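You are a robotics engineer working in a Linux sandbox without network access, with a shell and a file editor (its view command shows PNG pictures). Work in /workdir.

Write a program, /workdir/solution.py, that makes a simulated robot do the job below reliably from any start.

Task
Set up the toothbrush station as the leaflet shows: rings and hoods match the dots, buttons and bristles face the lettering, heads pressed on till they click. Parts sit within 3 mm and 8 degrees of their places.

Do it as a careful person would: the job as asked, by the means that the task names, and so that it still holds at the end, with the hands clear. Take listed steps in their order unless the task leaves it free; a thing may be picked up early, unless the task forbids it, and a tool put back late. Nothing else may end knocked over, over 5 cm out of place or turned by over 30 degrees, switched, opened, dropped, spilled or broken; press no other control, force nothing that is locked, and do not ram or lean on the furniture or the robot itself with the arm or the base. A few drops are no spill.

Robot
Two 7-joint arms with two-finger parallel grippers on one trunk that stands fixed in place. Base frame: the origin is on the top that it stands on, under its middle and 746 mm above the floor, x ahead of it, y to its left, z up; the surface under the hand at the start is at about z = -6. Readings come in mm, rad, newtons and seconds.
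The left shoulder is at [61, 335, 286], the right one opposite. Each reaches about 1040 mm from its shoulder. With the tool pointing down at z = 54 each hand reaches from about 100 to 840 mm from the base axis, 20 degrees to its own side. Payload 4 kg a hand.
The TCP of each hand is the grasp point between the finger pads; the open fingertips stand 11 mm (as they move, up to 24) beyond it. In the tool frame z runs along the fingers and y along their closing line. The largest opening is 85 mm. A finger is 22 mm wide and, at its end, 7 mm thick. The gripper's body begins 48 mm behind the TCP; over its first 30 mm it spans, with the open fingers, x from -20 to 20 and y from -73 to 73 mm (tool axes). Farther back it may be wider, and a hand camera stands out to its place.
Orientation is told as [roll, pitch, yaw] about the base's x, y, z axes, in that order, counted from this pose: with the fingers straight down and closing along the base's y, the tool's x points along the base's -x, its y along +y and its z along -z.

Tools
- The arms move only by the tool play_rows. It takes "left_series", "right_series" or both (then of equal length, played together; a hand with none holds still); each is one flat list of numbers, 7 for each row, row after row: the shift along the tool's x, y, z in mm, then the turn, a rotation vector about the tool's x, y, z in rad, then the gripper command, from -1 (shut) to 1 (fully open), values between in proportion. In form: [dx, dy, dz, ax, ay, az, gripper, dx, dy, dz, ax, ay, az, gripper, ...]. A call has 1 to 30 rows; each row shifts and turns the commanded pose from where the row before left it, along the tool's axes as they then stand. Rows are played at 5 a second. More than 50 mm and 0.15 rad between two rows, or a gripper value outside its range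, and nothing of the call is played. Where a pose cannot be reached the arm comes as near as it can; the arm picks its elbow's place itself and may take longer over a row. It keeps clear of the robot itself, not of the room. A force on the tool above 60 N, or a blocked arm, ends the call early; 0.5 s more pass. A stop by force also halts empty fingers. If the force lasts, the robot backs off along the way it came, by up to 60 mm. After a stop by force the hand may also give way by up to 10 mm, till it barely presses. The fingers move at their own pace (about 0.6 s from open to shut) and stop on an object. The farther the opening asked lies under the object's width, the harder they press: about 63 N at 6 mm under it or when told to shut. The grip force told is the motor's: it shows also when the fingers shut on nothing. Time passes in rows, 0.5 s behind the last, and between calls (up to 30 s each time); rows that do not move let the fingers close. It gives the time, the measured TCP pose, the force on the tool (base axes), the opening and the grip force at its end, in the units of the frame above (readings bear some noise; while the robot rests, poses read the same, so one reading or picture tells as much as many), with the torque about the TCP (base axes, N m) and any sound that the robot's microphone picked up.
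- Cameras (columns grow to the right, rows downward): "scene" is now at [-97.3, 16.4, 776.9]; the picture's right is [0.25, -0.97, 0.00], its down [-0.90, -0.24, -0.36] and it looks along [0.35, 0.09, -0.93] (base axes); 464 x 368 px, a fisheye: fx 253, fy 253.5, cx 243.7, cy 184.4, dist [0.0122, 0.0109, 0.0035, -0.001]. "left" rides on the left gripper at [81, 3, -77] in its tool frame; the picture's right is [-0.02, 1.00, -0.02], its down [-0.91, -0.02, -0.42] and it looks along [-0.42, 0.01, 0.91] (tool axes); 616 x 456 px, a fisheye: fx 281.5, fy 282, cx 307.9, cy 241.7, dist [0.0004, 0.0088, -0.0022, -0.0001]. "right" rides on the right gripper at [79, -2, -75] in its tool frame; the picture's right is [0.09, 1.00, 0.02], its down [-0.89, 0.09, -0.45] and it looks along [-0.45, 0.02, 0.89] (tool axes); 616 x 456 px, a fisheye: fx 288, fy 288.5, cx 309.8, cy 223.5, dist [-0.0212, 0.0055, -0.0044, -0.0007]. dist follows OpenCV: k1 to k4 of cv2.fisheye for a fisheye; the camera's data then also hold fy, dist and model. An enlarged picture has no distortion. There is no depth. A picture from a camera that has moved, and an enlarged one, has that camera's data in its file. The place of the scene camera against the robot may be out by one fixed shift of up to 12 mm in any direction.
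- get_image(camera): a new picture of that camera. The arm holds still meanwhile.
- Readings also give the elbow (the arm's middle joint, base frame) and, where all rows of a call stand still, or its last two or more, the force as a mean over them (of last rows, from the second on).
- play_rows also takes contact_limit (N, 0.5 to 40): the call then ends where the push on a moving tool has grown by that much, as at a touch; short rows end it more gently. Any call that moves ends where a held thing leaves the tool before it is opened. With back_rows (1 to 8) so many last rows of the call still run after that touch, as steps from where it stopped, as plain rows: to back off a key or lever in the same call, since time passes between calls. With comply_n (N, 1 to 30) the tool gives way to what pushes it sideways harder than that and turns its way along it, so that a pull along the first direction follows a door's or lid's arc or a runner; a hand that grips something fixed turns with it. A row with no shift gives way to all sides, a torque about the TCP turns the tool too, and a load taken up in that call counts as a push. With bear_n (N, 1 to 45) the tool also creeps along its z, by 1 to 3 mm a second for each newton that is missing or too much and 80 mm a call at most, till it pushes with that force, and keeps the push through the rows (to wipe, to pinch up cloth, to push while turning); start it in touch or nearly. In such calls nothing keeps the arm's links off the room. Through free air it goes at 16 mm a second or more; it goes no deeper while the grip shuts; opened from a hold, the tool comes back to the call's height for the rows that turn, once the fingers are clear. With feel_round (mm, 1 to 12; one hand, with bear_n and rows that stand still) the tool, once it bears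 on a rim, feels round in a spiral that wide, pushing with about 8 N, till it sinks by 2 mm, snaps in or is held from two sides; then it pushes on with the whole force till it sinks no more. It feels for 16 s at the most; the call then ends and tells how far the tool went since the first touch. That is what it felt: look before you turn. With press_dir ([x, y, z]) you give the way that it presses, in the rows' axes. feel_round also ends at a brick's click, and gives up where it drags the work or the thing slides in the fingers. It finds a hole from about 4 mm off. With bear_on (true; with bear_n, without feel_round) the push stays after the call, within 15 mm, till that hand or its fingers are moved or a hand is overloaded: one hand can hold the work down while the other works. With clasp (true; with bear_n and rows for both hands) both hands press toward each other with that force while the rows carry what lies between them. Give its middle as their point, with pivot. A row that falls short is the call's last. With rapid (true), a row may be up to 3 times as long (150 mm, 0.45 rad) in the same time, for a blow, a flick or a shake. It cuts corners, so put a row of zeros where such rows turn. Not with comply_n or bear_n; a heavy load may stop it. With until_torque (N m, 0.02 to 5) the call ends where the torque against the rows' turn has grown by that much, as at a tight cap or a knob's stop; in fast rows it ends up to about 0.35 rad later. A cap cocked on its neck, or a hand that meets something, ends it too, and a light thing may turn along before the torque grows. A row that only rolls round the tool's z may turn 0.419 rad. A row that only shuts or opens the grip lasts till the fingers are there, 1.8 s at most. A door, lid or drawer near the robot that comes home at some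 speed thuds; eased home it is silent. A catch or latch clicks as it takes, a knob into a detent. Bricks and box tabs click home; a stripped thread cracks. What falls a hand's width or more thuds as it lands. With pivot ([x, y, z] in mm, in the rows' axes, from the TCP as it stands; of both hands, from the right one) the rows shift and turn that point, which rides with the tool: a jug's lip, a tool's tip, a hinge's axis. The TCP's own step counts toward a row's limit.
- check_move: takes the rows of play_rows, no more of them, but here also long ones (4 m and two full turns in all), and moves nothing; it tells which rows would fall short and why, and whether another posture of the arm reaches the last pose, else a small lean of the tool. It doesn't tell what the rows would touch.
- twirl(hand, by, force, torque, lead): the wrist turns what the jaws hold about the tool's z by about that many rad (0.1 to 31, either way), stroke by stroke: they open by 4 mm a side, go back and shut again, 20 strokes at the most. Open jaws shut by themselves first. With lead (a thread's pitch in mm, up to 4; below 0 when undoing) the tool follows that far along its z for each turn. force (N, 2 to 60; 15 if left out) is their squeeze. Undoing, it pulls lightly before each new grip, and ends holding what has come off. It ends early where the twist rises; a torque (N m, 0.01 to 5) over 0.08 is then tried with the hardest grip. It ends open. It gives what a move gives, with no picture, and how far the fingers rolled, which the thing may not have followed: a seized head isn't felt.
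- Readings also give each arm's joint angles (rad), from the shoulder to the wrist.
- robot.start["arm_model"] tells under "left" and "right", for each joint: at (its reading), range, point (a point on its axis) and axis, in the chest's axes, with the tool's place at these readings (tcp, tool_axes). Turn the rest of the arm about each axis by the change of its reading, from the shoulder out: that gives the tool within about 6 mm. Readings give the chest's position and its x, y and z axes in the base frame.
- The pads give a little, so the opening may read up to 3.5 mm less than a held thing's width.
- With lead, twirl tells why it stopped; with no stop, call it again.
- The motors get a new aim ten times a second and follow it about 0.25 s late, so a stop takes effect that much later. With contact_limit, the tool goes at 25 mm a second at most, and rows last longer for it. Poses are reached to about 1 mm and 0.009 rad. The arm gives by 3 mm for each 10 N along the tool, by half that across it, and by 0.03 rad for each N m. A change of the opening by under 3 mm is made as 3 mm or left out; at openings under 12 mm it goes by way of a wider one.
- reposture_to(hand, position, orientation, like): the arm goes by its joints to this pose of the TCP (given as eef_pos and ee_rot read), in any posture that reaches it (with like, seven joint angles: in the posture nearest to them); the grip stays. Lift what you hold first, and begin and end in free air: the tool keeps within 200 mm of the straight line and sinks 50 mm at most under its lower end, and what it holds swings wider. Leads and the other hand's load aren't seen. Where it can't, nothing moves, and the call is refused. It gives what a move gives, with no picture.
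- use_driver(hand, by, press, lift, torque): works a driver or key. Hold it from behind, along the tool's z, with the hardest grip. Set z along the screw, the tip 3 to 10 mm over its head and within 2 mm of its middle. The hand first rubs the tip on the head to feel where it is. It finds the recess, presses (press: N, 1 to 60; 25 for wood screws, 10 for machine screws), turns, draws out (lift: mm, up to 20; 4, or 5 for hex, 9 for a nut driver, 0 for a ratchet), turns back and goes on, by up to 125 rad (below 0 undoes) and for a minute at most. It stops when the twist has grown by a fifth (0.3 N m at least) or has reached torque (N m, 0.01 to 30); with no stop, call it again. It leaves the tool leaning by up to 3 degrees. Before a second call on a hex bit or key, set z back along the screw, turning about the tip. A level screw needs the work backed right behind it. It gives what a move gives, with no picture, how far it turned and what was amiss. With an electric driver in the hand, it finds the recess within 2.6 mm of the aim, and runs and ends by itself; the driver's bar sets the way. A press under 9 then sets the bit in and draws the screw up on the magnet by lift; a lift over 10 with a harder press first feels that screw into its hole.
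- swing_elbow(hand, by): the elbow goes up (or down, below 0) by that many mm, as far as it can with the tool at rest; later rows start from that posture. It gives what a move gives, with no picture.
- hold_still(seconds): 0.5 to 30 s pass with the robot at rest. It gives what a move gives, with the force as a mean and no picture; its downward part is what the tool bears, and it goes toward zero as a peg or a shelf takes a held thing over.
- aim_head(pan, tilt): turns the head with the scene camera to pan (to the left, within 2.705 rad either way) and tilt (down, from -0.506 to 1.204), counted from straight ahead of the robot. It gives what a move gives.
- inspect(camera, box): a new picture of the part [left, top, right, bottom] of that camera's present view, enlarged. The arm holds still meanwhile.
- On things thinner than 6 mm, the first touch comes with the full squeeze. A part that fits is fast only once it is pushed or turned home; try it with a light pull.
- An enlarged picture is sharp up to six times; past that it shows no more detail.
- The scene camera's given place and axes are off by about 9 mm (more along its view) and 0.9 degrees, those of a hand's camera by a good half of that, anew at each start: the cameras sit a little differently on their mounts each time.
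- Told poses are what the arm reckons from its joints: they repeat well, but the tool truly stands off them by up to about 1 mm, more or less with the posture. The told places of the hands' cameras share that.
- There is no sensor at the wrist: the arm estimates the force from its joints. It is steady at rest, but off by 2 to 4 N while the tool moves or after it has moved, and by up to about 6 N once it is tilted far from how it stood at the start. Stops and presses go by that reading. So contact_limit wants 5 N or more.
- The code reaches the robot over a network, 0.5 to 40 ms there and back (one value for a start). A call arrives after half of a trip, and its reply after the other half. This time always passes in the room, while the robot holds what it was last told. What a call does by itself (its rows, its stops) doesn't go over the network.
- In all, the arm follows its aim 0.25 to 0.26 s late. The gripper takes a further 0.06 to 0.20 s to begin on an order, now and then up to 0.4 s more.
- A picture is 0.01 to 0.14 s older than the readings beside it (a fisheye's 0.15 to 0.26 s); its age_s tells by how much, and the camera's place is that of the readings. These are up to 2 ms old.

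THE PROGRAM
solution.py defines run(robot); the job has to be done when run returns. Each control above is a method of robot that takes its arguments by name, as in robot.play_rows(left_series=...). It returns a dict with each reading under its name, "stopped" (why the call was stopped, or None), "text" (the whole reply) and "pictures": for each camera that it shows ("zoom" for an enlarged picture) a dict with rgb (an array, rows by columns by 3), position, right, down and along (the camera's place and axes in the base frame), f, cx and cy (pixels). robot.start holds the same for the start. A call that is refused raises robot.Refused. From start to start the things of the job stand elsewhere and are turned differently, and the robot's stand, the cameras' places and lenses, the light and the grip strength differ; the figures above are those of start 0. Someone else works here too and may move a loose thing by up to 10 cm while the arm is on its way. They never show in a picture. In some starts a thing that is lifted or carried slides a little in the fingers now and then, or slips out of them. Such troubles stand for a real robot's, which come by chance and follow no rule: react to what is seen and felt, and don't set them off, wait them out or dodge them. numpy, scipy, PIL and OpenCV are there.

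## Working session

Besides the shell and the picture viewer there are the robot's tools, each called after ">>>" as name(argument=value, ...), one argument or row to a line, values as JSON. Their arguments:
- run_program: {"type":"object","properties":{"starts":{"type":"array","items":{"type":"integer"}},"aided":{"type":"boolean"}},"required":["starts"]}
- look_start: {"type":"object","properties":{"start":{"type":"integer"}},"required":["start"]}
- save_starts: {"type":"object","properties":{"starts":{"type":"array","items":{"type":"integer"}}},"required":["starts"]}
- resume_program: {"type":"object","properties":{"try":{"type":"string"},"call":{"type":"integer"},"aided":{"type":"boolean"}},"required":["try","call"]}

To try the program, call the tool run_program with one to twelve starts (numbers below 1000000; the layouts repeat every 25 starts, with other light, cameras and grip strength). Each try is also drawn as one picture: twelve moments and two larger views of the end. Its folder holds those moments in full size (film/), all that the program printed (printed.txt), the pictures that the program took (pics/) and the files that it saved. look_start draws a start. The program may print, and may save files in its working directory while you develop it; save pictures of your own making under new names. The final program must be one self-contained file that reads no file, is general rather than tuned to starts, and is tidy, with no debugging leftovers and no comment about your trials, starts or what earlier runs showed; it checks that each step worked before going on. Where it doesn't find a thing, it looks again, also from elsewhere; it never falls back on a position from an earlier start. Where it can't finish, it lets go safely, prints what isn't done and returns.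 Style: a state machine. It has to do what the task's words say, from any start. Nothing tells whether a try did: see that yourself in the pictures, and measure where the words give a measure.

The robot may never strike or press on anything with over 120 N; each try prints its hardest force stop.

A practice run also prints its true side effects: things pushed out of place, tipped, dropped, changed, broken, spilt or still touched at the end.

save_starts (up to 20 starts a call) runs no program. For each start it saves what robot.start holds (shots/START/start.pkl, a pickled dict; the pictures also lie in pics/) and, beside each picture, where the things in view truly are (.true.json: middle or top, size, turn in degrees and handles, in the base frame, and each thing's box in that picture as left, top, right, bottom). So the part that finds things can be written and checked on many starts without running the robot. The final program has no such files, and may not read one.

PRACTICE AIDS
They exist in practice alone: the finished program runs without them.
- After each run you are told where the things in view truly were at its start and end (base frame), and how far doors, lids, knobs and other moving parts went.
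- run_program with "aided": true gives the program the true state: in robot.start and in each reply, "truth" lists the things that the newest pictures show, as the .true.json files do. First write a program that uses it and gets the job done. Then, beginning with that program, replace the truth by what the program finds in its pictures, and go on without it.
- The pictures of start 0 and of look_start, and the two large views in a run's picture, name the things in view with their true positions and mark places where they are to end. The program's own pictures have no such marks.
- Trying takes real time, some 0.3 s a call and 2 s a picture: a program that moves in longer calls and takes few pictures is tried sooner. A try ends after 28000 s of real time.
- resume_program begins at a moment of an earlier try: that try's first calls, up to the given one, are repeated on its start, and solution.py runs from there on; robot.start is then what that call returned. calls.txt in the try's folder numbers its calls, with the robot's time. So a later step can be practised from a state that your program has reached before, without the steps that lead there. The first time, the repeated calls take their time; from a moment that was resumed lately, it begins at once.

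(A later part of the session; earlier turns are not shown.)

```bash
cd /workdir && cat src/e_fit.py src/f_find.py
```

```text
# ---------------------------------------------------------------- fitting a shape to pictures

Contour = collections.namedtuple("Contour", "points normals painted")


def trace(curve, view):
    """Evenly spaced points round the convex outline of some points, with its outward normals in the picture."""
    pixels = view.project(curve)
    order = cv2.convexHull(pixels.astype(np.float32), returnPoints=False)[:, 0]
    sides = np.roll(pixels[order], -1, 0) - pixels[order]
    ends = np.cumsum(norm(sides))
    count = int(np.clip(2.5 * np.sqrt(ends[-1]), 8, 140))
    way = (np.arange(count) + 0.5) / count * ends[-1]
    side = np.searchsorted(ends, way)
    share = ((ends[side] - way) / np.maximum(norm(sides[side]), 1e-9))[:, None]
    points = curve[order][side] * share + np.roll(curve[order], -1, 0)[side] * (1 - share)
    return points, unit(sides[side])[:, ::-1] * (1, -1)


def contour(thing, view, blockers=()):
    """The edges of a thing that a view should show; painted tells those that border its main paint."""
    solids = thing.solids()
    curves = [solid.points for solid in solids]
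    for curve, facing in thing.shape.marks:
        curve = apply(thing.pose, curve)
        if unit(view.eye - curve.mean(0)) @ thing.pose[:3, :3] @ facing > 0.12:
            curves.append(curve)
    traces = [trace(curve, view) for curve in curves]
    points, normals = (np.vstack(column) for column in zip(*traces))
    owner = np.repeat(np.arange(len(traces)), [len(found) for found, _ in traces])
    painted = np.isin(owner, [index for index, solid in enumerate(solids) if solid.paint == solids[0].paint])
    pixels = view.project(points)
    seen = view.contains(pixels, 6)
    for index, solid in enumerate(solids if len(solids) > 1 else ()):
        covered = solid.hides(points, view.eye, -0.2)
        if solid.paint == solids[0].paint:
            covered |= painted & solid.hides(points, 2 * points - view.eye, 0.1)
        seen &= ~covered | (owner == index)
    low, high = pixels.min(0), pixels.max(0)
    for solid in (*view.screens, *blockers):
        spread = view.project(solid.points)
        if (spread.min(0) < high).all() and (spread.max(0) > low).all():
            seen[seen] = ~solid.hides(points[seen], view.eye, 0.6)
    return Contour(points[seen], normals[seen], painted[seen])


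def edges_near(view, edge, reach):
    """The clearest steps of colour across a contour: their offsets in mm and their strengths from 0 to 1."""
    zoom = view.pixels_per_mm(edge.points)
    span = int(max(reach * zoom.mean(), 3)) + 3
    steps = np.arange(-span, span + 1)
    lines = view.project(edge.points)[:, None] + edge.normals[:, None] * steps[:, None]
    along = edge.normals[:, None, ::-1] * (1.5, -1.5)
    tone = tone_of(np.mean([sample(view.rgb, lines + side * along) for side in (-1, 0, 1)], 0) + 6)
    change = norm((tone[:, 4:] + tone[:, 3:-1] - tone[:, 1:-3] - tone[:, :-4]) * (1.0, 1.0, 0.5))
    change *= view.contains(lines[:, 2:-2], 4)
    before, here, after = change[:, :-2], change[:, 1:-1], change[:, 2:]
    height = np.where((here > before) & (here >= after), here, 0)
    offsets = steps[3:-3] + 0.5 * (after - before) / np.maximum(2 * here - before - after, 1e-6)
    rows, best = np.arange(len(height))[:, None], np.argsort(-height, 1)[:, :4]
    height = height[rows, best]
    strength = ramp(height, 0.04, 0.14) * np.sqrt(height / np.maximum(height[:, :1], 1e-6))
    return np.where(height > 0, offsets[rows, best], 0) / zoom[:, None], strength


def blur_of(view, edge):
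    """How closely, in mm, a contour can be expected to meet the edges in a view."""
    zoom = view.pixels_per_mm(edge.points)
    return np.hypot(0.8 / zoom, 0.2 + view.focal / zoom / 1000)


def fit(thing, views, spread, blockers=(), frame=None, reach=3.0):
    """The thing moved onto the edges in views.

    spread tells how far it may be off: three shifts and three turns, along the axes of frame."""
    frame = shift(thing.point((0, 0, thing.shape.middle[2]))) if frame is None else frame
    spread = np.array([*spread, 0.03 * (thing.kind in OWN_SIZE)])
    if SYMMETRY[thing.kind] > 2 and abs(thing.pose[:3, 2] @ frame[:3, 2]) > 0.9:
        spread[5] = 0
    error = np.zeros(7)

    def moved():
        step = error * spread
        return thing.at(frame @ shift(step[:3]) @ turn(step[3:6]) @ inverse(frame) @ thing.pose).grown(step[6])

    for width in (reach, reach / 2, reach / 4):
        columns = []
        for view in views:
            edge = contour(moved(), view, blockers)
            if len(edge.points) < 6:
                continue
            pixels = view.project(edge.points)
            across = (edge.normals @ view.matrix[:2, :3]
                      - (edge.normals * pixels).sum(1)[:, None] * view.matrix[2, :3]) / view.focal
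            lever = np.cross(edge.points - frame[:3, 3], across)
            swell = ((edge.points - thing.pose[:3, 3]) * across).sum(1)
            slopes = np.column_stack([across @ frame[:3, :3], lever @ frame[:3, :3], swell]) * spread
            offsets, strength = edges_near(view, edge, max(width, 1.5))
            columns.append((slopes, offsets + (slopes @ error)[:, None], strength, blur_of(view, edge)))
        if not columns:
            break
        slopes, offsets, strength, blur = (np.concatenate(column) for column in zip(*columns))
        for slack in width * np.array([0.5, 0.5, 0.4, 0.3, 0.25, 0.2]):
            gaps = offsets - (slopes @ error)[:, None]
            weights = strength * np.exp(-0.5 * gaps ** 2 / (slack ** 2 + blur[:, None] ** 2))
            weights *= 0.25 / (weights.sum(1) + 0.15)[:, None] / blur[:, None] ** 2
            normal = slopes.T @ (slopes * weights.sum(1)[:, None]) + np.eye(7)
            error = np.linalg.solve(normal, slopes.T @ (weights * offsets).sum(1))
    return moved()


def agreement(thing, views, blockers=()):
    """The shares of a thing's visible contour that lie on edges and that have its paint inside."""
    hits, paints = [], []
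    for view in views:
        edge = contour(thing, view, blockers)
        if len(edge.points) < 6:
            continue
        offsets, strength = edges_near(view, edge, 1.5)
        blur = blur_of(view, edge)
        hits += list((np.minimum(1.5 * strength, 1) * np.exp(-0.25 * (offsets / blur[:, None]) ** 2)).max(1))
        depth = (blur + 0.7) * view.pixels_per_mm(edge.points)
        if thing.paint in (*HUES, *GREYS):
            inside = view.project(edge.points) - edge.normals * depth[:, None]
            paints += list(view.share(thing.paint, inside)[edge.painted])
    return sum(hits) / (len(hits) + 3), sum(paints) / (len(paints) + 3)
# ---------------------------------------------------------------- finding things

# The sides, other than the foot, on which a part can lie.
SIDES = {"timer": (X,), "beaker": (X,), "ring": (X,), "tray": (Y,), "hood": (X, Y, Z),
         "handle": (X, -X, Y, -Y), "head": (X, -X, Y, -Y)}
ON_SUPPORT = (2, 2, 0.3, 0, 0, 0.2)


def resting(thing, down):
    """The thing lying on that side, with its middle above the origin."""
    planes = ConvexHull(thing.shape.points - thing.shape.middle).equations
    face = planes[(planes[:, :3] @ down / -planes[:, 3]).argmax()]
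    roll = unit(np.cross(face[:3], -Z) + 1e-6 * X) * np.arccos(np.clip(-face[2], -1, 1))
    return thing.at(shift(Z * -face[3]) @ turn(roll) @ shift(-thing.shape.middle))


def spun(thing, angle):
    """The thing turned about the upright line through its middle."""
    return thing.at(standing(thing.middle, angle) @ shift(-thing.middle) @ thing.pose)


def blobs(thing, views, area, z, most):
    """Places in an area (two corners) at which all views show about as much of the paint as this thing has."""
    points = np.vstack([solid.points for solid in thing.solids() if solid.paint == thing.shape.solids[0].paint])
    size = np.sqrt(ConvexHull(points[:, :2]).volume / np.pi)
    step = max(size / 8, 2.5)
    cells = tuple(int(count) + 1 for count in (area[1] - area[0]) / step)
    low, height = z + points[:, 2].min(), np.ptp(points[:, 2])
    levels = (0.2, 0.5, 0.8) if height > 2.5 * size else (0.6,)
    sums = np.zeros((2, *cells[::-1]), np.float32)
    for view, level in itertools.product(views, levels):
        plane = np.array([[step, 0, area[0][0]], [0, step, area[0][1]], [0, 0, low + level * height], [0, 0, 1]])
        for total, paint in zip(sums, (thing.paint, "clear")):
            total += cv2.warpPerspective(view.layer(paint), view.matrix @ plane, cells,
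                                         flags=cv2.INTER_NEAREST | cv2.WARP_INVERSE_MAP)
    votes = (sums[0] / (sums[1] + 75 * len(levels))) ** 2
    score = cv2.GaussianBlur(votes, (0, 0), 0.6 * size / step) - cv2.GaussianBlur(votes, (0, 0), 1.6 * size / step)
    return [np.r_[area[0] + step * np.array(index[::-1]), 0] for index in peaks(score, int(size / step), 0.006, most)]


def best_views(thing, views, most=5):
    """The few views that show a thing most fully and sharply."""
    points = thing.points()
    worth = [view.shows(points).mean() ** 2 * view.pixels_per_mm(thing.middle) for view in views]
    return [views[index] for index in np.argsort(worth)[::-1][:most] if worth[index] > 0.02]


def contrast(thing, views, shifts, depth, blockers=()):
    """For each shift of a thing, how much more of its paint lies inside its contour than outside."""
    total, weight = np.zeros(len(shifts)), 6.0
    for view in views:
        edge = contour(thing, view, blockers)
        some = np.flatnonzero(edge.painted)[::edge.painted.sum() // 48 + 1]
        pixels = view.project(edge.points[some] + shifts[:, None])
        across = edge.normals[some] * np.maximum(depth * view.pixels_per_mm(edge.points[some]), 1.5)[:, None]
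        inside, outside = view.share(thing.paint, np.stack([pixels - across, pixels + 1.3 * across]))
        seen = view.share("clear", pixels + 1.3 * across)
        total += ((inside - outside) * seen).sum(1)
        weight = weight + seen.sum(1)
    return total / weight


def close_in(thing, views, period, blockers=()):
    """The thing shifted and turned on its support to where it stands out most, and how much it does."""
    radius = norm((thing.points() - thing.middle)[:, :2]).max()
    step = max(radius / 10, 1.5)
    angles = np.linspace(0, period, int(period * radius / step / 2) + 1, endpoint=False) if period > 1 else [0]
    growths = [0]
    for count in (4, 2, 2, 2):
        span = np.arange(-count, count + 1) * step
        shifts = grid(span, span, 0).reshape(-1, 3)
        options = [spun(thing, angle).grown(growth) for angle in angles for growth in growths]
        scores = np.array([contrast(option, views, shifts, max(step, 1.2), blockers) for option in options])
        which, where = np.unravel_index(scores.argmax(), scores.shape)
        thing = options[which].at(shift(shifts[where]) @ options[which].pose)
        if scores.max() < 0.15 or step < 1:
            break
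        changes = np.array([0, -1, 1]) * step / radius
        angles, growths = changes if period > 1 else [0], changes / 2 if thing.kind in OWN_SIZE else [0]
        step /= 2
    return thing, scores.max()


def shade(thing, views, blockers=()):
    """The evidence that a thing's first mark (a handle's panel, a hood's mouth) is dark wherever it should show."""
    curve, facing = thing.shape.marks[0]
    inner, outer = (apply(thing.pose, curve + unit(curve - curve.mean(0)) * (1.6 * side)) for side in (-1, 1))
    if thing.kind == "handle":
        inner, outer = (thing.point(corners((-x, x), [y], range(44, 96, 5))) for x, y in ((4, -14.7), (10, -12.7)))
    evidence = 0.0
    for view in views:
        squareness = unit(view.eye - inner.mean(0)) @ thing.pose[:3, :3] @ facing
        seen = view.shows(inner) & view.shows(outer)
        for solid in blockers:
            seen[seen] = ~solid.hides(inner[seen], view.eye)
        inside, outside = (tone_of(sample(view.rgb, view.project(points)))[:, 2] for points in (inner, outer))
        evidence += ramp(squareness, 0.05, 0.35) * ((ramp(outside - inside, 0.05, 0.35) - 0.35) * seen).mean()
    return evidence


def oriented(thing, views, blockers=()):
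    """Of the ways round that give about the same contour, the one that the views bear out."""
    if thing.kind == "handle":
        twists = [turn(Z * angle) for angle in np.arange(12) * np.pi / 6]
    elif thing.kind == "hood":
        twists = [turn(X * flip) @ turn(Z * angle) for flip in (0, np.pi) for angle in (0, QUARTER)]
    else:
        return thing
    middle = shift(thing.shape.middle)
    options = []
    for twist in twists:
        option = thing.at(thing.pose @ middle @ twist @ inverse(middle))
        option.pose = shift(Z * (thing.bottom - option.bottom)) @ option.pose
        options.append(fit(option, views, ON_SUPPORT, blockers))
    return max(options, key=lambda option: shade(option, views, blockers) + 4 * agreement(option, views, blockers)[0])
```

```bash
cd /workdir && cat src/g_hand.py src/h_arm.py
```

```text
# ---------------------------------------------------------------- the hand's body

FULL_OPENING = 85.0


def hand_pose(position, azimuth, tilt=0.0):
    """The tool pointing down with its camera toward azimuth; a tilt above 0 lowers the camera."""
    return standing(position, azimuth) @ turn(Y * tilt) @ turn(X * np.pi)


def tip_reach(opening):
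    """How far the fingertips stand beyond the TCP."""
    return np.sqrt(57.0 ** 2 - (opening / 2 - 6) ** 2) - 32.7


@functools.lru_cache(None)
def finger_solids(opening):
    inner, tip = opening / 2, tip_reach(opening)
    elbow = 69 - 7 * (opening / FULL_OPENING) ** 2
    solids = []
    for side in (-1, 1):
        def plate(half, *section):
            return np.array([(x, side * y, z) for x in (-half, half) for y, z in section])

        pad = side * inner, side * (inner + 7.5)
        solids += [
            Solid("pad", corners((-11, 11), pad, (tip - 38, tip - 3.5)), corners((-7.5, 7.5), pad, [tip])),
            Solid("back", plate(8, (inner + 7, tip - 3), (inner + 14, tip - 6), (inner + 14, tip - 40),
                                (inner + 7, tip - 40))),
            Solid("knuckle", plate(13.5, (inner + 1, tip - 38), (inner + 14, tip - 37), (inner + 30, tip - 43),
                                   (inner + 33, tip - 52), (inner + 1, tip - 52))),
            Solid("link", plate(19.5, (inner + 19, tip - 51), (inner + 24, tip - 44), (inner + 32, tip - 47),
                                (elbow + 6, -88), (elbow - 6, -94))),
            Solid("link", plate(19.5, (inner + 1, tip - 40), (inner + 13, tip - 40), (inner + 14, tip - 48),
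                                (20, -80), (7, -76)))]
    return solids


PALM = Solid("palm", corners((-19, 19), (-22, 22), [-49]), corners((-19, 19), (-42, 42), (-75, -100)))
BODY_SOLIDS = [
    PALM,
    lathe("wrist", (-92, 38), (-260, 40), (-330, 48)),
    Solid("plug", corners((-58, -33), (-18, 18), (-83, -122))),
    Solid("camera", corners((62, 98), (-16, 16), (-76, -118))),
    Solid("visor", corners((30, 78), (-46, 46), (-133, -175)))]


@functools.lru_cache(None)
def hand_skin(opening):
    """Points all over the hand, in the tool's frame."""
    return np.vstack([solid.skin(8 if solid.paint == "link" else 4) for solid in finger_solids(opening)]
                     + [solid.skin(12) for solid in BODY_SOLIDS])


def lowest_point(pose, opening):
    return apply(pose, hand_skin(round(opening)))[:, 2].min()
# ---------------------------------------------------------------- an arm

ROW_TIME = 0.2
TRAVEL_Z = 330.0
TOLD_ZERO = np.diag([-1.0, 1.0, -1.0])


class Halted(Exception):
    """A move ended before its goal."""


class Arm:
    """One arm with its hand camera. aim is the commanded pose of the tool, pose the measured one."""

    def __init__(self, robot, name):
        self.robot = robot
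        self.name = name
        model = robot.start["arm_model"][name]
        axes, points = np.array(model["axis"]), np.array(model["point"])
        self.shoulder = np.array(robot.start["chest position"]) + (*points[0, :2], points[1, 2])
        self.side = np.sign(self.shoulder[1])
        links = np.diff([points[1], points[3], points[5], model["tcp"]], axis=0)
        self.links = norm(links)
        self.senses = np.sign([axes[0, 2], 1, 1, 1, axes[4] @ links[1], 1, axes[6] @ links[2]])
        self.asked = FULL_OPENING
        self.clicks = 0
        picture = robot.start["pictures"][name]
        self.camera = Camera(name, picture)
        self.read(robot.start)
        self.aim = self.pose
        self.mount = inverse(self.pose) @ told_pose(picture)

    def read(self, reply):
        self.pose = shift(reply[f"{self.name}_eef_pos"] + self.camera.bias)
        self.pose[:3, :3] = Rotation.from_euler("xyz", reply[f"{self.name}_ee_rot"]).as_matrix() @ TOLD_ZERO
        self.force = np.array(reply.get(f"{self.name}_mean force", reply[f"{self.name}_ft_force"]))
        self.opening = reply[f"{self.name}_opening"]
        self.squeeze = reply[f"{self.name}_gripper_force"]
        self.joints = np.array(reply[f"{self.name}_joint angles"]) * self.senses
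        self.text = reply["text"]
        self.clicks += "click" in self.text.lower()

    def wrist(self, pose):
        """Where the wrist is at a pose of the tool, seen from the shoulder."""
        return pose[:3, 3] - pose[:3, 2] * self.links[2] - self.shoulder

    def posture(self, pose, strict=True):
        """The joint angles that reach a pose with the elbow straight up; if strict, None near a limit."""
        wrist = self.wrist(pose)
        upper, fore, _ = self.links
        span, pan = np.clip(norm(wrist), upper - fore + 1, upper + fore - 1), heading(wrist)
        lift = np.arccos(unit(wrist)[2]) - np.arccos((upper ** 2 + span ** 2 - fore ** 2) / (2 * upper * span))
        bend = np.arccos((span ** 2 - upper ** 2 - fore ** 2) / (2 * upper * fore))
        rest = inverse(turn(Z * pan) @ turn(Y * (lift + bend))) @ pose @ turn(Z * np.pi)
        twist, nod, roll = heading(rest[:, 2]), lean_of(rest), np.arctan2(rest[2, 1], -rest[2, 0])
        within = (norm(wrist[:2]) > 90 and abs(pan) < 2.6 and 0.35 < bend < 2.49 and abs(twist) < 2.2
                  and 0.15 < nod < 1.95 and abs(roll) < 2.95)
        return np.array([pan, lift, 0.0, bend, twist, nod, roll]) if within or not strict else None

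    def reached(self, posture):
        """The tool's pose at a posture with the elbow straight up."""
        pan, lift, _, bend, twist, nod, roll = posture
        upper, fore, tool = (shift(Z * length) for length in self.links)
        return (standing(self.shoulder, pan) @ turn(Y * lift) @ upper @ turn(Y * bend) @ fore
                @ turn(Z * twist) @ turn(Y * nod) @ tool @ turn(Z * (roll + np.pi)))

    def arc(self, start, goal):
        """Poses at travel height, from above start to above goal, that keep every joint in its range."""
        start, goal = at_height(start, TRAVEL_Z), at_height(goal, TRAVEL_Z)
        first, last = self.posture(start, strict=False), self.posture(goal, strict=False)
        change = last - first
        way = abs(change[0]) * max(norm(self.wrist(pose)[:2]) for pose in (start, goal))
        count = max(way / 40, norm((goal - start)[:3, 3]) / 35, abs(change[6] - change[0]) / 0.12, abs(change[4]) / 0.12)
        return [at_height(self.reached(posture), TRAVEL_Z) for posture in np.linspace(first, last, int(count) + 2)]

    def rows(self, poses, speed, turn_speed):
        """Rows that lead from the commanded pose through poses in straight lines."""
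        rows, last = [], self.aim
        for pose in poses:
            way, twist = pose[:3, 3] - last[:3, 3], rotvec(inverse(last) @ pose)
            count = int(max(norm(way) / speed, norm(twist) / turn_speed) / ROW_TIME) + 1
            for index in range(count):
                axes = (last @ turn(twist * index / count))[:3, :3]
                rows.append([*(way @ axes / count), *(twist / count)])
            last = pose
        return rows

    def series(self, rows):
        command = np.clip(2 * self.asked / FULL_OPENING - 1, -1, 1)
        return {f"{self.name}_series": [float(value) for row in rows for value in (*row, command)]}

    def play(self, rows, goal, **options):
        """Plays rows that end at goal. Returns whether the tool got there."""
        for first in range(0, len(rows), 30):
            reply = self.robot.play_rows(**self.series(rows[first:first + 30]), **options)
            self.read(reply)
            if reply["stopped"] or "out of reach" in self.text:
                self.aim = self.pose
                return False
        arrived = norm((goal - self.pose)[:3, 3]) < 15
        self.aim = goal if arrived else self.pose
        return arrived

    def can_follow(self, poses):
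        """Whether the robot finds every pose of a way within reach and clear of itself."""
        rows = self.rows(poses, np.inf, np.inf)
        try:
            return "every row is in reach" in self.robot.check_move(**self.series(rows))["text"]
        except self.robot.Refused:
            return False

    def move(self, *poses, speed=240.0, turn_speed=0.73, settle=0):
        if not self.play(self.rows(poses, speed, turn_speed) + [np.zeros(6)] * settle, poses[-1]):
            raise Halted(self.text)

    def trimmed(self, pose):
        """What to command so that the measured pose becomes this one."""
        return pose @ inverse(self.pose) @ self.aim

    def feel(self, pose, limit, speed=25.0):
        """Goes toward a pose till the push has grown by limit. Returns whether it got there."""
        goal = self.trimmed(pose)
        return self.play(self.rows([goal], speed, 0.3), goal, contact_limit=limit)

    def grip(self, opening):
        self.asked = opening
        self.play([np.zeros(6)], self.aim)

    def reposture(self, pose):
        """Goes to a pose by the joints, which brings the elbow up."""
        like = self.posture(pose, strict=False) * self.senses
        angles = Rotation.from_matrix(pose[:3, :3] @ TOLD_ZERO).as_euler("xyz")
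        reply = self.robot.reposture_to(hand=self.name, position=(pose[:3, 3] - self.camera.bias).tolist(),
                                        orientation=angles.tolist(), like=like.tolist())
        self.read(reply)
        self.aim = self.pose if reply["stopped"] else pose
        if reply["stopped"]:
            raise Halted(self.text)

    def viewpoint(self, target, distance, azimuth, tilt):
        """The tool's pose at which the camera looks straight at a target from that far."""
        pose = hand_pose((0, 0, 0), azimuth, tilt)
        lens = pose @ self.mount
        return shift(target - lens[:3, 2] * distance - lens[:3, 3]) @ pose

    def before_lens(self, points):
        return apply(inverse(self.pose @ self.mount @ self.camera.correction), points)

    def faces(self, point):
        """Whether a point lies well within the camera's field."""
        right, down, _ = unit(self.before_lens(point))
        return abs(right) < 0.64 and abs(down) < 0.5

    def look(self, points):
        """A view of the room round these points."""
        reply = self.robot.inspect(camera=self.name, box=self.camera.box(self.before_lens(points)))
        hand = [solid.moved(self.pose) for solid in (PALM, *finger_solids(round(self.opening)))]
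        return View(self.camera, reply["pictures"]["zoom"], hand)
```

```bash
cd /workdir && cat src/i_plan.py src/j_scene.py
```

```text
# ---------------------------------------------------------------- choosing a grasp

TILTS = (0.0, -0.25, 0.25, -0.5, 0.5, -0.65, 0.65, -0.8, 0.8)
ROOM_TO_LEAN = (600.0, 470.0)

Grip = collections.namedtuple("Grip", "azimuth width point cost")

GRIPS = {
    "timer": [Grip(0, 24, (0, 0, 65), 0)],
    "beaker": [Grip(0, 53.5, (0, 0, 66), 0)],
    "ring": [Grip(0, 21.4, (0, 0, 4.4), 0)],
    "tray": [Grip(0, 31.6, (0, 0, 36), 0)],
    "hood": [Grip(0, 22.5, (0, 0, 17), 0), Grip(QUARTER, 19.3, (0, 0, 17), 0)],
    "handle": [Grip(quarters * QUARTER, (29, 26)[quarters % 2] - narrowing, (0, 0, z), cost)
               for z, narrowing, cost in ((108, 0, 0), (119, 0.8, 1), (129, 2.2, 2)) for quarters in range(4)],
    "head": [Grip(side * QUARTER, 11.5, (0, 0, 63), 0) for side in (-1, 1)]
            + [Grip(azimuth, 15.5, (0, -4.25, 63), 4) for azimuth in (0, np.pi)],
}


class Move(collections.namedtuple("Move", "cost arm part spin grasp goal width opening")):
    """How a part gets to a goal pose. grasp is the tool's pose in the part's frame, turned by the symmetry spin."""

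    @property
    def pick(self):
        return self.part.pose @ self.spin @ self.grasp

    @property
    def clearance(self):
        """How far above the pick the open fingers are clear of the part."""
        return self.part.top + 8 - lowest_point(self.pick, self.opening)


def centred(held, grasp):
    """A part's pose in the tool's frame once the pads have squared it and brought it to their middle."""
    planned = inverse(grasp)
    return shift((held - planned)[:3, 3] * (1, 0, 1)) @ planned


class Prism:
    """The upright block with rounded corners that holds some points and all below them.

    berth is the room to be left round it for being known only roughly."""

    def __init__(self, points, berth=0.0):
        flat = points[:, :2].astype(np.float32)
        centre, size, angle = cv2.minAreaRect(flat)
        spare = max(size[0] * size[1] - cv2.contourArea(cv2.convexHull(flat)), 0)
        self.centre = np.array(centre)
        self.axes = turn(Z * np.radians(angle))[:2, :2]
        self.corner = min(np.sqrt(spare / (4 - np.pi)), min(size) / 2)
        self.core = np.array(size) / 2 - self.corner
        self.top = points[:, 2].max()
        self.berth = berth

    def beside(self, points):
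        offsets = np.abs((points[..., :2] - self.centre) @ self.axes) - self.core
        return norm(np.maximum(offsets, 0)) + np.minimum(offsets.max(-1), 0) - self.corner - self.berth

    def gap(self, points):
        """The least room between the block and points; heights are known well and count double."""
        above = 2 * (points[:, 2] - self.top) - self.berth
        low = above < 30
        return np.maximum(self.beside(points[low]), above[low]).min(initial=30.0)


def crowding(points, prisms):
    """The cost of coming so near to things; infinite at a touch."""
    low, high = points[:, :2].min(0), points[:, :2].max(0)
    cost = 0.0
    for prism in prisms:
        if norm(prism.centre - np.clip(prism.centre, low, high)) < norm(prism.core) + prism.corner + prism.berth + 15:
            gap = prism.gap(points)
            if gap < 1.5:
                return np.inf
            cost += (max(14 - gap, 0) / 7) ** 2
    return cost


def route(arm, start, goal, body, prisms, floor):
    """Poses from above start to above goal, just so high that body (tool frame) passes over all things."""
    poses = arm.arc(start, goal)
    heights = []
    for pose in poses:
        points = apply(pose, body)
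        rise = floor - points[:, 2].min()
        for prism in prisms:
            rise = max(rise, prism.top + 22 - points[prism.beside(points) < 40, 2].min(initial=np.inf))
        while rise < 0 and arm.posture(shift(Z * rise) @ pose) is None:
            rise += 15
        heights.append(pose[2, 3] + rise)
    heights[0], heights[-1] = max(heights[0], start[2, 3]), max(heights[-1], goal[2, 3])
    heights = np.minimum(np.maximum.accumulate(heights), np.maximum.accumulate(heights[::-1])[::-1])
    steps = np.arange(len(poses))
    heights = (heights - 25 * np.abs(steps - steps[:, None])).max(1)
    return [at_height(pose, z) for pose, z in zip(poses, heights)]


def strain(arm, pose):
    """The cost of an arm's posture at a pose, to which it comes straight down; infinite out of reach."""
    postures = [arm.posture(at_height(pose, z)) for z in np.linspace(pose[2, 3], TRAVEL_Z, 4)]
    if any(posture is None for posture in postures):
        return np.inf
    _, _, _, bend, twist, _, roll = np.array(postures).T
    wrist = np.abs(arm.wrist(pose) + arm.shoulder)[:2]
    if np.ptp(roll) > 2 or (wrist > np.maximum(np.abs(pose[:2, 3]) + 40, ROOM_TO_LEAN)).any():
        return np.inf
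    return (4 * max(bend.max() - 2.3, 0) + 2 * max(0.9 - bend.min(), 0) + 2 * max(np.abs(roll).max() - 2.2, 0)
            + max(np.abs(twist).max() - 1.0, 0) + norm(arm.wrist(pose)) / 500)


def spins(kind):
    return [turn(Z * 2 * np.pi * index / SYMMETRY[kind]) for index in range(SYMMETRY[kind])]


def cheapest(options, extra):
    """The (cost, option) that is least once extra(option) is added to the costs, or (inf, None)."""
    best = np.inf, None
    for cost, option in sorted(options, key=lambda entry: entry[0]):
        if cost >= best[0]:
            break
        best = min(best, (cost + extra(option), option), key=lambda entry: entry[0])
    return best


def plan_move(arm, part, goals, prisms, bound=np.inf):
    """The best Move by which an arm brings a part to one of the goal poses, or None."""
    best = None
    for tilt, grip in itertools.product(TILTS, GRIPS[part.kind]):
        cost = grip.cost + 3 * abs(tilt) + (tilt != 0)
        if cost >= bound:
            continue
        width = grip.width * part.scale
        shut = hand_skin(round(width))
        grasp = hand_pose(np.array(grip.point) * part.scale, grip.azimuth, tilt) @ shift(Z * (11 - tip_reach(width)))
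        picks = []
        for spin in spins(part.kind):
            pick = part.pose @ spin @ grasp
            if abs(pick[2, 1]) > 0.3 or pick[2, 2] > -0.55:
                continue
            pick = shift(Z * max(part.bottom + 2 - apply(pick, shut)[:, 2].min(), 0)) @ pick
            reach = strain(arm, pick) + 10 * abs(pick[2, 1])
            picks += [(reach + extra, (spin, pick, round(width + room))) for room, extra in ((14, 0), (7, 0.7))]
        pick_cost, choice = cheapest(picks, lambda option: crowding(apply(option[1], hand_skin(option[2])), prisms))
        if cost + pick_cost >= bound:
            continue
        spin, pick, opening = choice
        grasp = inverse(part.pose @ spin) @ pick
        places = []
        for goal in goals:
            place = goal @ grasp
            reach = strain(arm, place)
            if reach < np.inf and abs(place[2, 1]) < 0.3 and place[2, 2] < -0.55:
                places.append((reach + 0.3 * abs(arm.posture(place)[6] - arm.posture(pick)[6]), goal))
        place_cost, goal = cheapest(places, lambda pose: crowding(apply(pose @ grasp, hand_skin(round(width + 7))), prisms))
        if cost + pick_cost + place_cost < bound:
            bound = cost + pick_cost + place_cost
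            best = Move(bound, arm, part, spin, grasp, goal, width, opening)
    return best
# ---------------------------------------------------------------- what is where

TABLE = np.array([[-80.0, -680.0], [760.0, 620.0]])
TRUNK = [lathe("foot", (-10, 50), (45, 50)), Solid("block", corners((-80, 50), (-35, 35), (45, 112))),
         Solid("mast", corners((-100, 25), (-25, 25), (112, 800)))]


def area_round(points, margin):
    return np.array([points[:, :2].min(0) - margin, points[:, :2].max(0) + margin])


class Scene:
    """The parts, and the props among which they stand: station, leaflet, board and rack."""

    def __init__(self, station, shoulders):
        self.robot = TRUNK + [lathe("arm", (-300, 55), (55, 55)).moved(shift(shoulder)) for shoulder in shoulders]
        self.props = {"station": station}
        self.parts = []
        self.table = station.pose[2, 3]

    @property
    def station(self):
        return self.props["station"]

    def things(self, *but):
        return [thing for thing in (*self.props.values(), *self.parts) if thing not in but]

    def blockers(self, thing, *but):
        """The solids that may hide some of a thing."""
        near = [other for other in self.things(thing, *but)
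                if norm(other.middle - thing.middle) < 2 * other.shape.radius + thing.shape.radius + 60]
        return self.robot + [solid for other in near for solid in other.solids()]

    def prisms(self, *but):
        """The room that a hand has to keep out of."""
        prisms = [Prism(solid.points, 5) for solid in self.robot]
        for thing in self.things(*but):
            if thing.kind == "leaflet":
                prisms += [Prism(thing.point(corners((-210, 210), (y, 186), [38 + 1.73 * y])), 6)
                           for y in range(0, 150, 19)]
            else:
                prisms += [Prism(solid.points) for solid in thing.solids()]
        return prisms

    def find_prop(self, kind, views):
        """Finds the board, the largest wooden thing, or the leaflet, which stands beyond the station."""
        model = resting(Thing(kind, 1.0, np.eye(4)), -Z)
        if kind == "board":
            places = blobs(model, views, TABLE, self.table, 1)
        else:
            places = self.station.point(corners((-270, -90, 90, 270), (240, 400), [0])) * (1, 1, 0)
        best = 0.35
        for place in places:
            thing = model.at(shift(place + Z * self.table) @ model.pose)
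            thing, standout = close_in(thing, best_views(thing, views, 12), 2 * np.pi / SYMMETRY[kind])
            if standout > best:
                best = standout
                self.props[kind] = fit(thing, best_views(thing, views, 12), (5, 5, 0, 0, 0, 0.05), reach=6)

    def find_rack(self, views):
        """The rack lies along the handles that stand in it."""
        feet = sorted((part.pose[:3, 3] for part in self.parts if part.kind == "handle"), key=lambda foot: foot[1])
        if len(feet) == len(RACK_SOCKETS):
            pose = at_height(standing(np.mean(feet, 0), heading(feet[-1] - feet[0])), self.table)
            rack = Thing("rack", self.station.scale, pose)
            self.props["rack"] = fit(rack, best_views(rack, views), (1, 1, 0, 0, 0, 0.01), self.blockers(rack))

    def floors(self, model, area):
        """Where a part may rest: (height, area, test of a place) for the table and the top of each prop."""
        tops = {kind: Prism(prop.points()) for kind, prop in self.props.items()}
        yield self.table, area, lambda place: all(top.beside(place) > 0 for top in tops.values())
        if model.kind == "handle" and lean_of(model.pose) < 0.1:
            yield self.table + RACK_SOCKETS[0, 2] * model.scale, area, lambda place: tops["station"].beside(place) > 0
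        for kind in tops.keys() - {"leaflet"}:
            within = np.clip(area_round(self.props[kind].points(), 25), *area)
            if np.ptp(within, axis=0).min() > 20:
                yield tops[kind].top, within, lambda place, top=tops[kind]: top.beside(place) < 3

    def find_parts(self, kind, colour, count, views, area, sides):
        """Adds up to count more parts of a kind that rest on one of these sides. Returns those found."""
        rated = []
        for side in sides:
            model = resting(Thing(kind, self.station.scale, np.eye(4), colour), side)
            period = 2 * np.pi / (SYMMETRY[kind] if side[2] else 1)
            for z, within, bears in self.floors(model, area):
                for place in blobs(model, views, within, z, count + 4):
                    thing = model.at(shift(place + Z * z) @ model.pose)
                    if not bears(place) or self.taken(thing):
                        continue
                    some, blockers = best_views(thing, views), self.blockers(thing)
                    thing, standout = close_in(thing, some, period, blockers)
                    if standout > 0.15:
                        thing = fit(thing, some, ON_SUPPORT, blockers, reach=2)
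                        edges = agreement(thing, some, blockers)[0]
                        rated.append((edges + standout / 2, thing))
        found = []
        self.rated = sorted(rated, key=lambda entry: -entry[0])
        for rating, thing in self.rated:
            if len(found) < count and rating > 0.62 and not self.taken(thing):
                found.append(thing)
                self.parts.append(thing)
        for thing in found:
            thing.pose = oriented(thing, best_views(thing, views, 10), self.blockers(thing)).pose
        return found

    def taken(self, thing):
        """Whether a known part fills the place of this one."""
        return any(norm(part.middle - thing.middle) < 13 or solid.hides(thing.middle[None], thing.middle + Z, 3)[0]
                   for part in self.parts for solid in part.solids())

    def track(self, thing, views, spread, *but):
        """Fits a thing anew if the last of the views still shows it about there. Returns whether it does."""
        blockers = self.blockers(thing, *but)
        found = fit(thing, views, spread, blockers)
        edges, paint = self.last = agreement(found, views[-1:], blockers)
        there = edges > 0.5 and (paint > 0.2 or thing.kind == "station")
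        if there:
            thing.pose = found.pose
        return there

    def gone(self, thing, view):
        """Whether a view shows a thing's place clearly, and empty."""
        blockers = self.blockers(thing)
        if view.shows(thing.points()).mean() < 0.9:
            return False
        if len(contour(thing, view, blockers).points) < 0.7 * len(contour(thing, view).points):
            return False
        edges, paint = agreement(fit(thing, [view], ON_SUPPORT, blockers), [view], blockers)
        return edges + paint / 2 < 0.35
```

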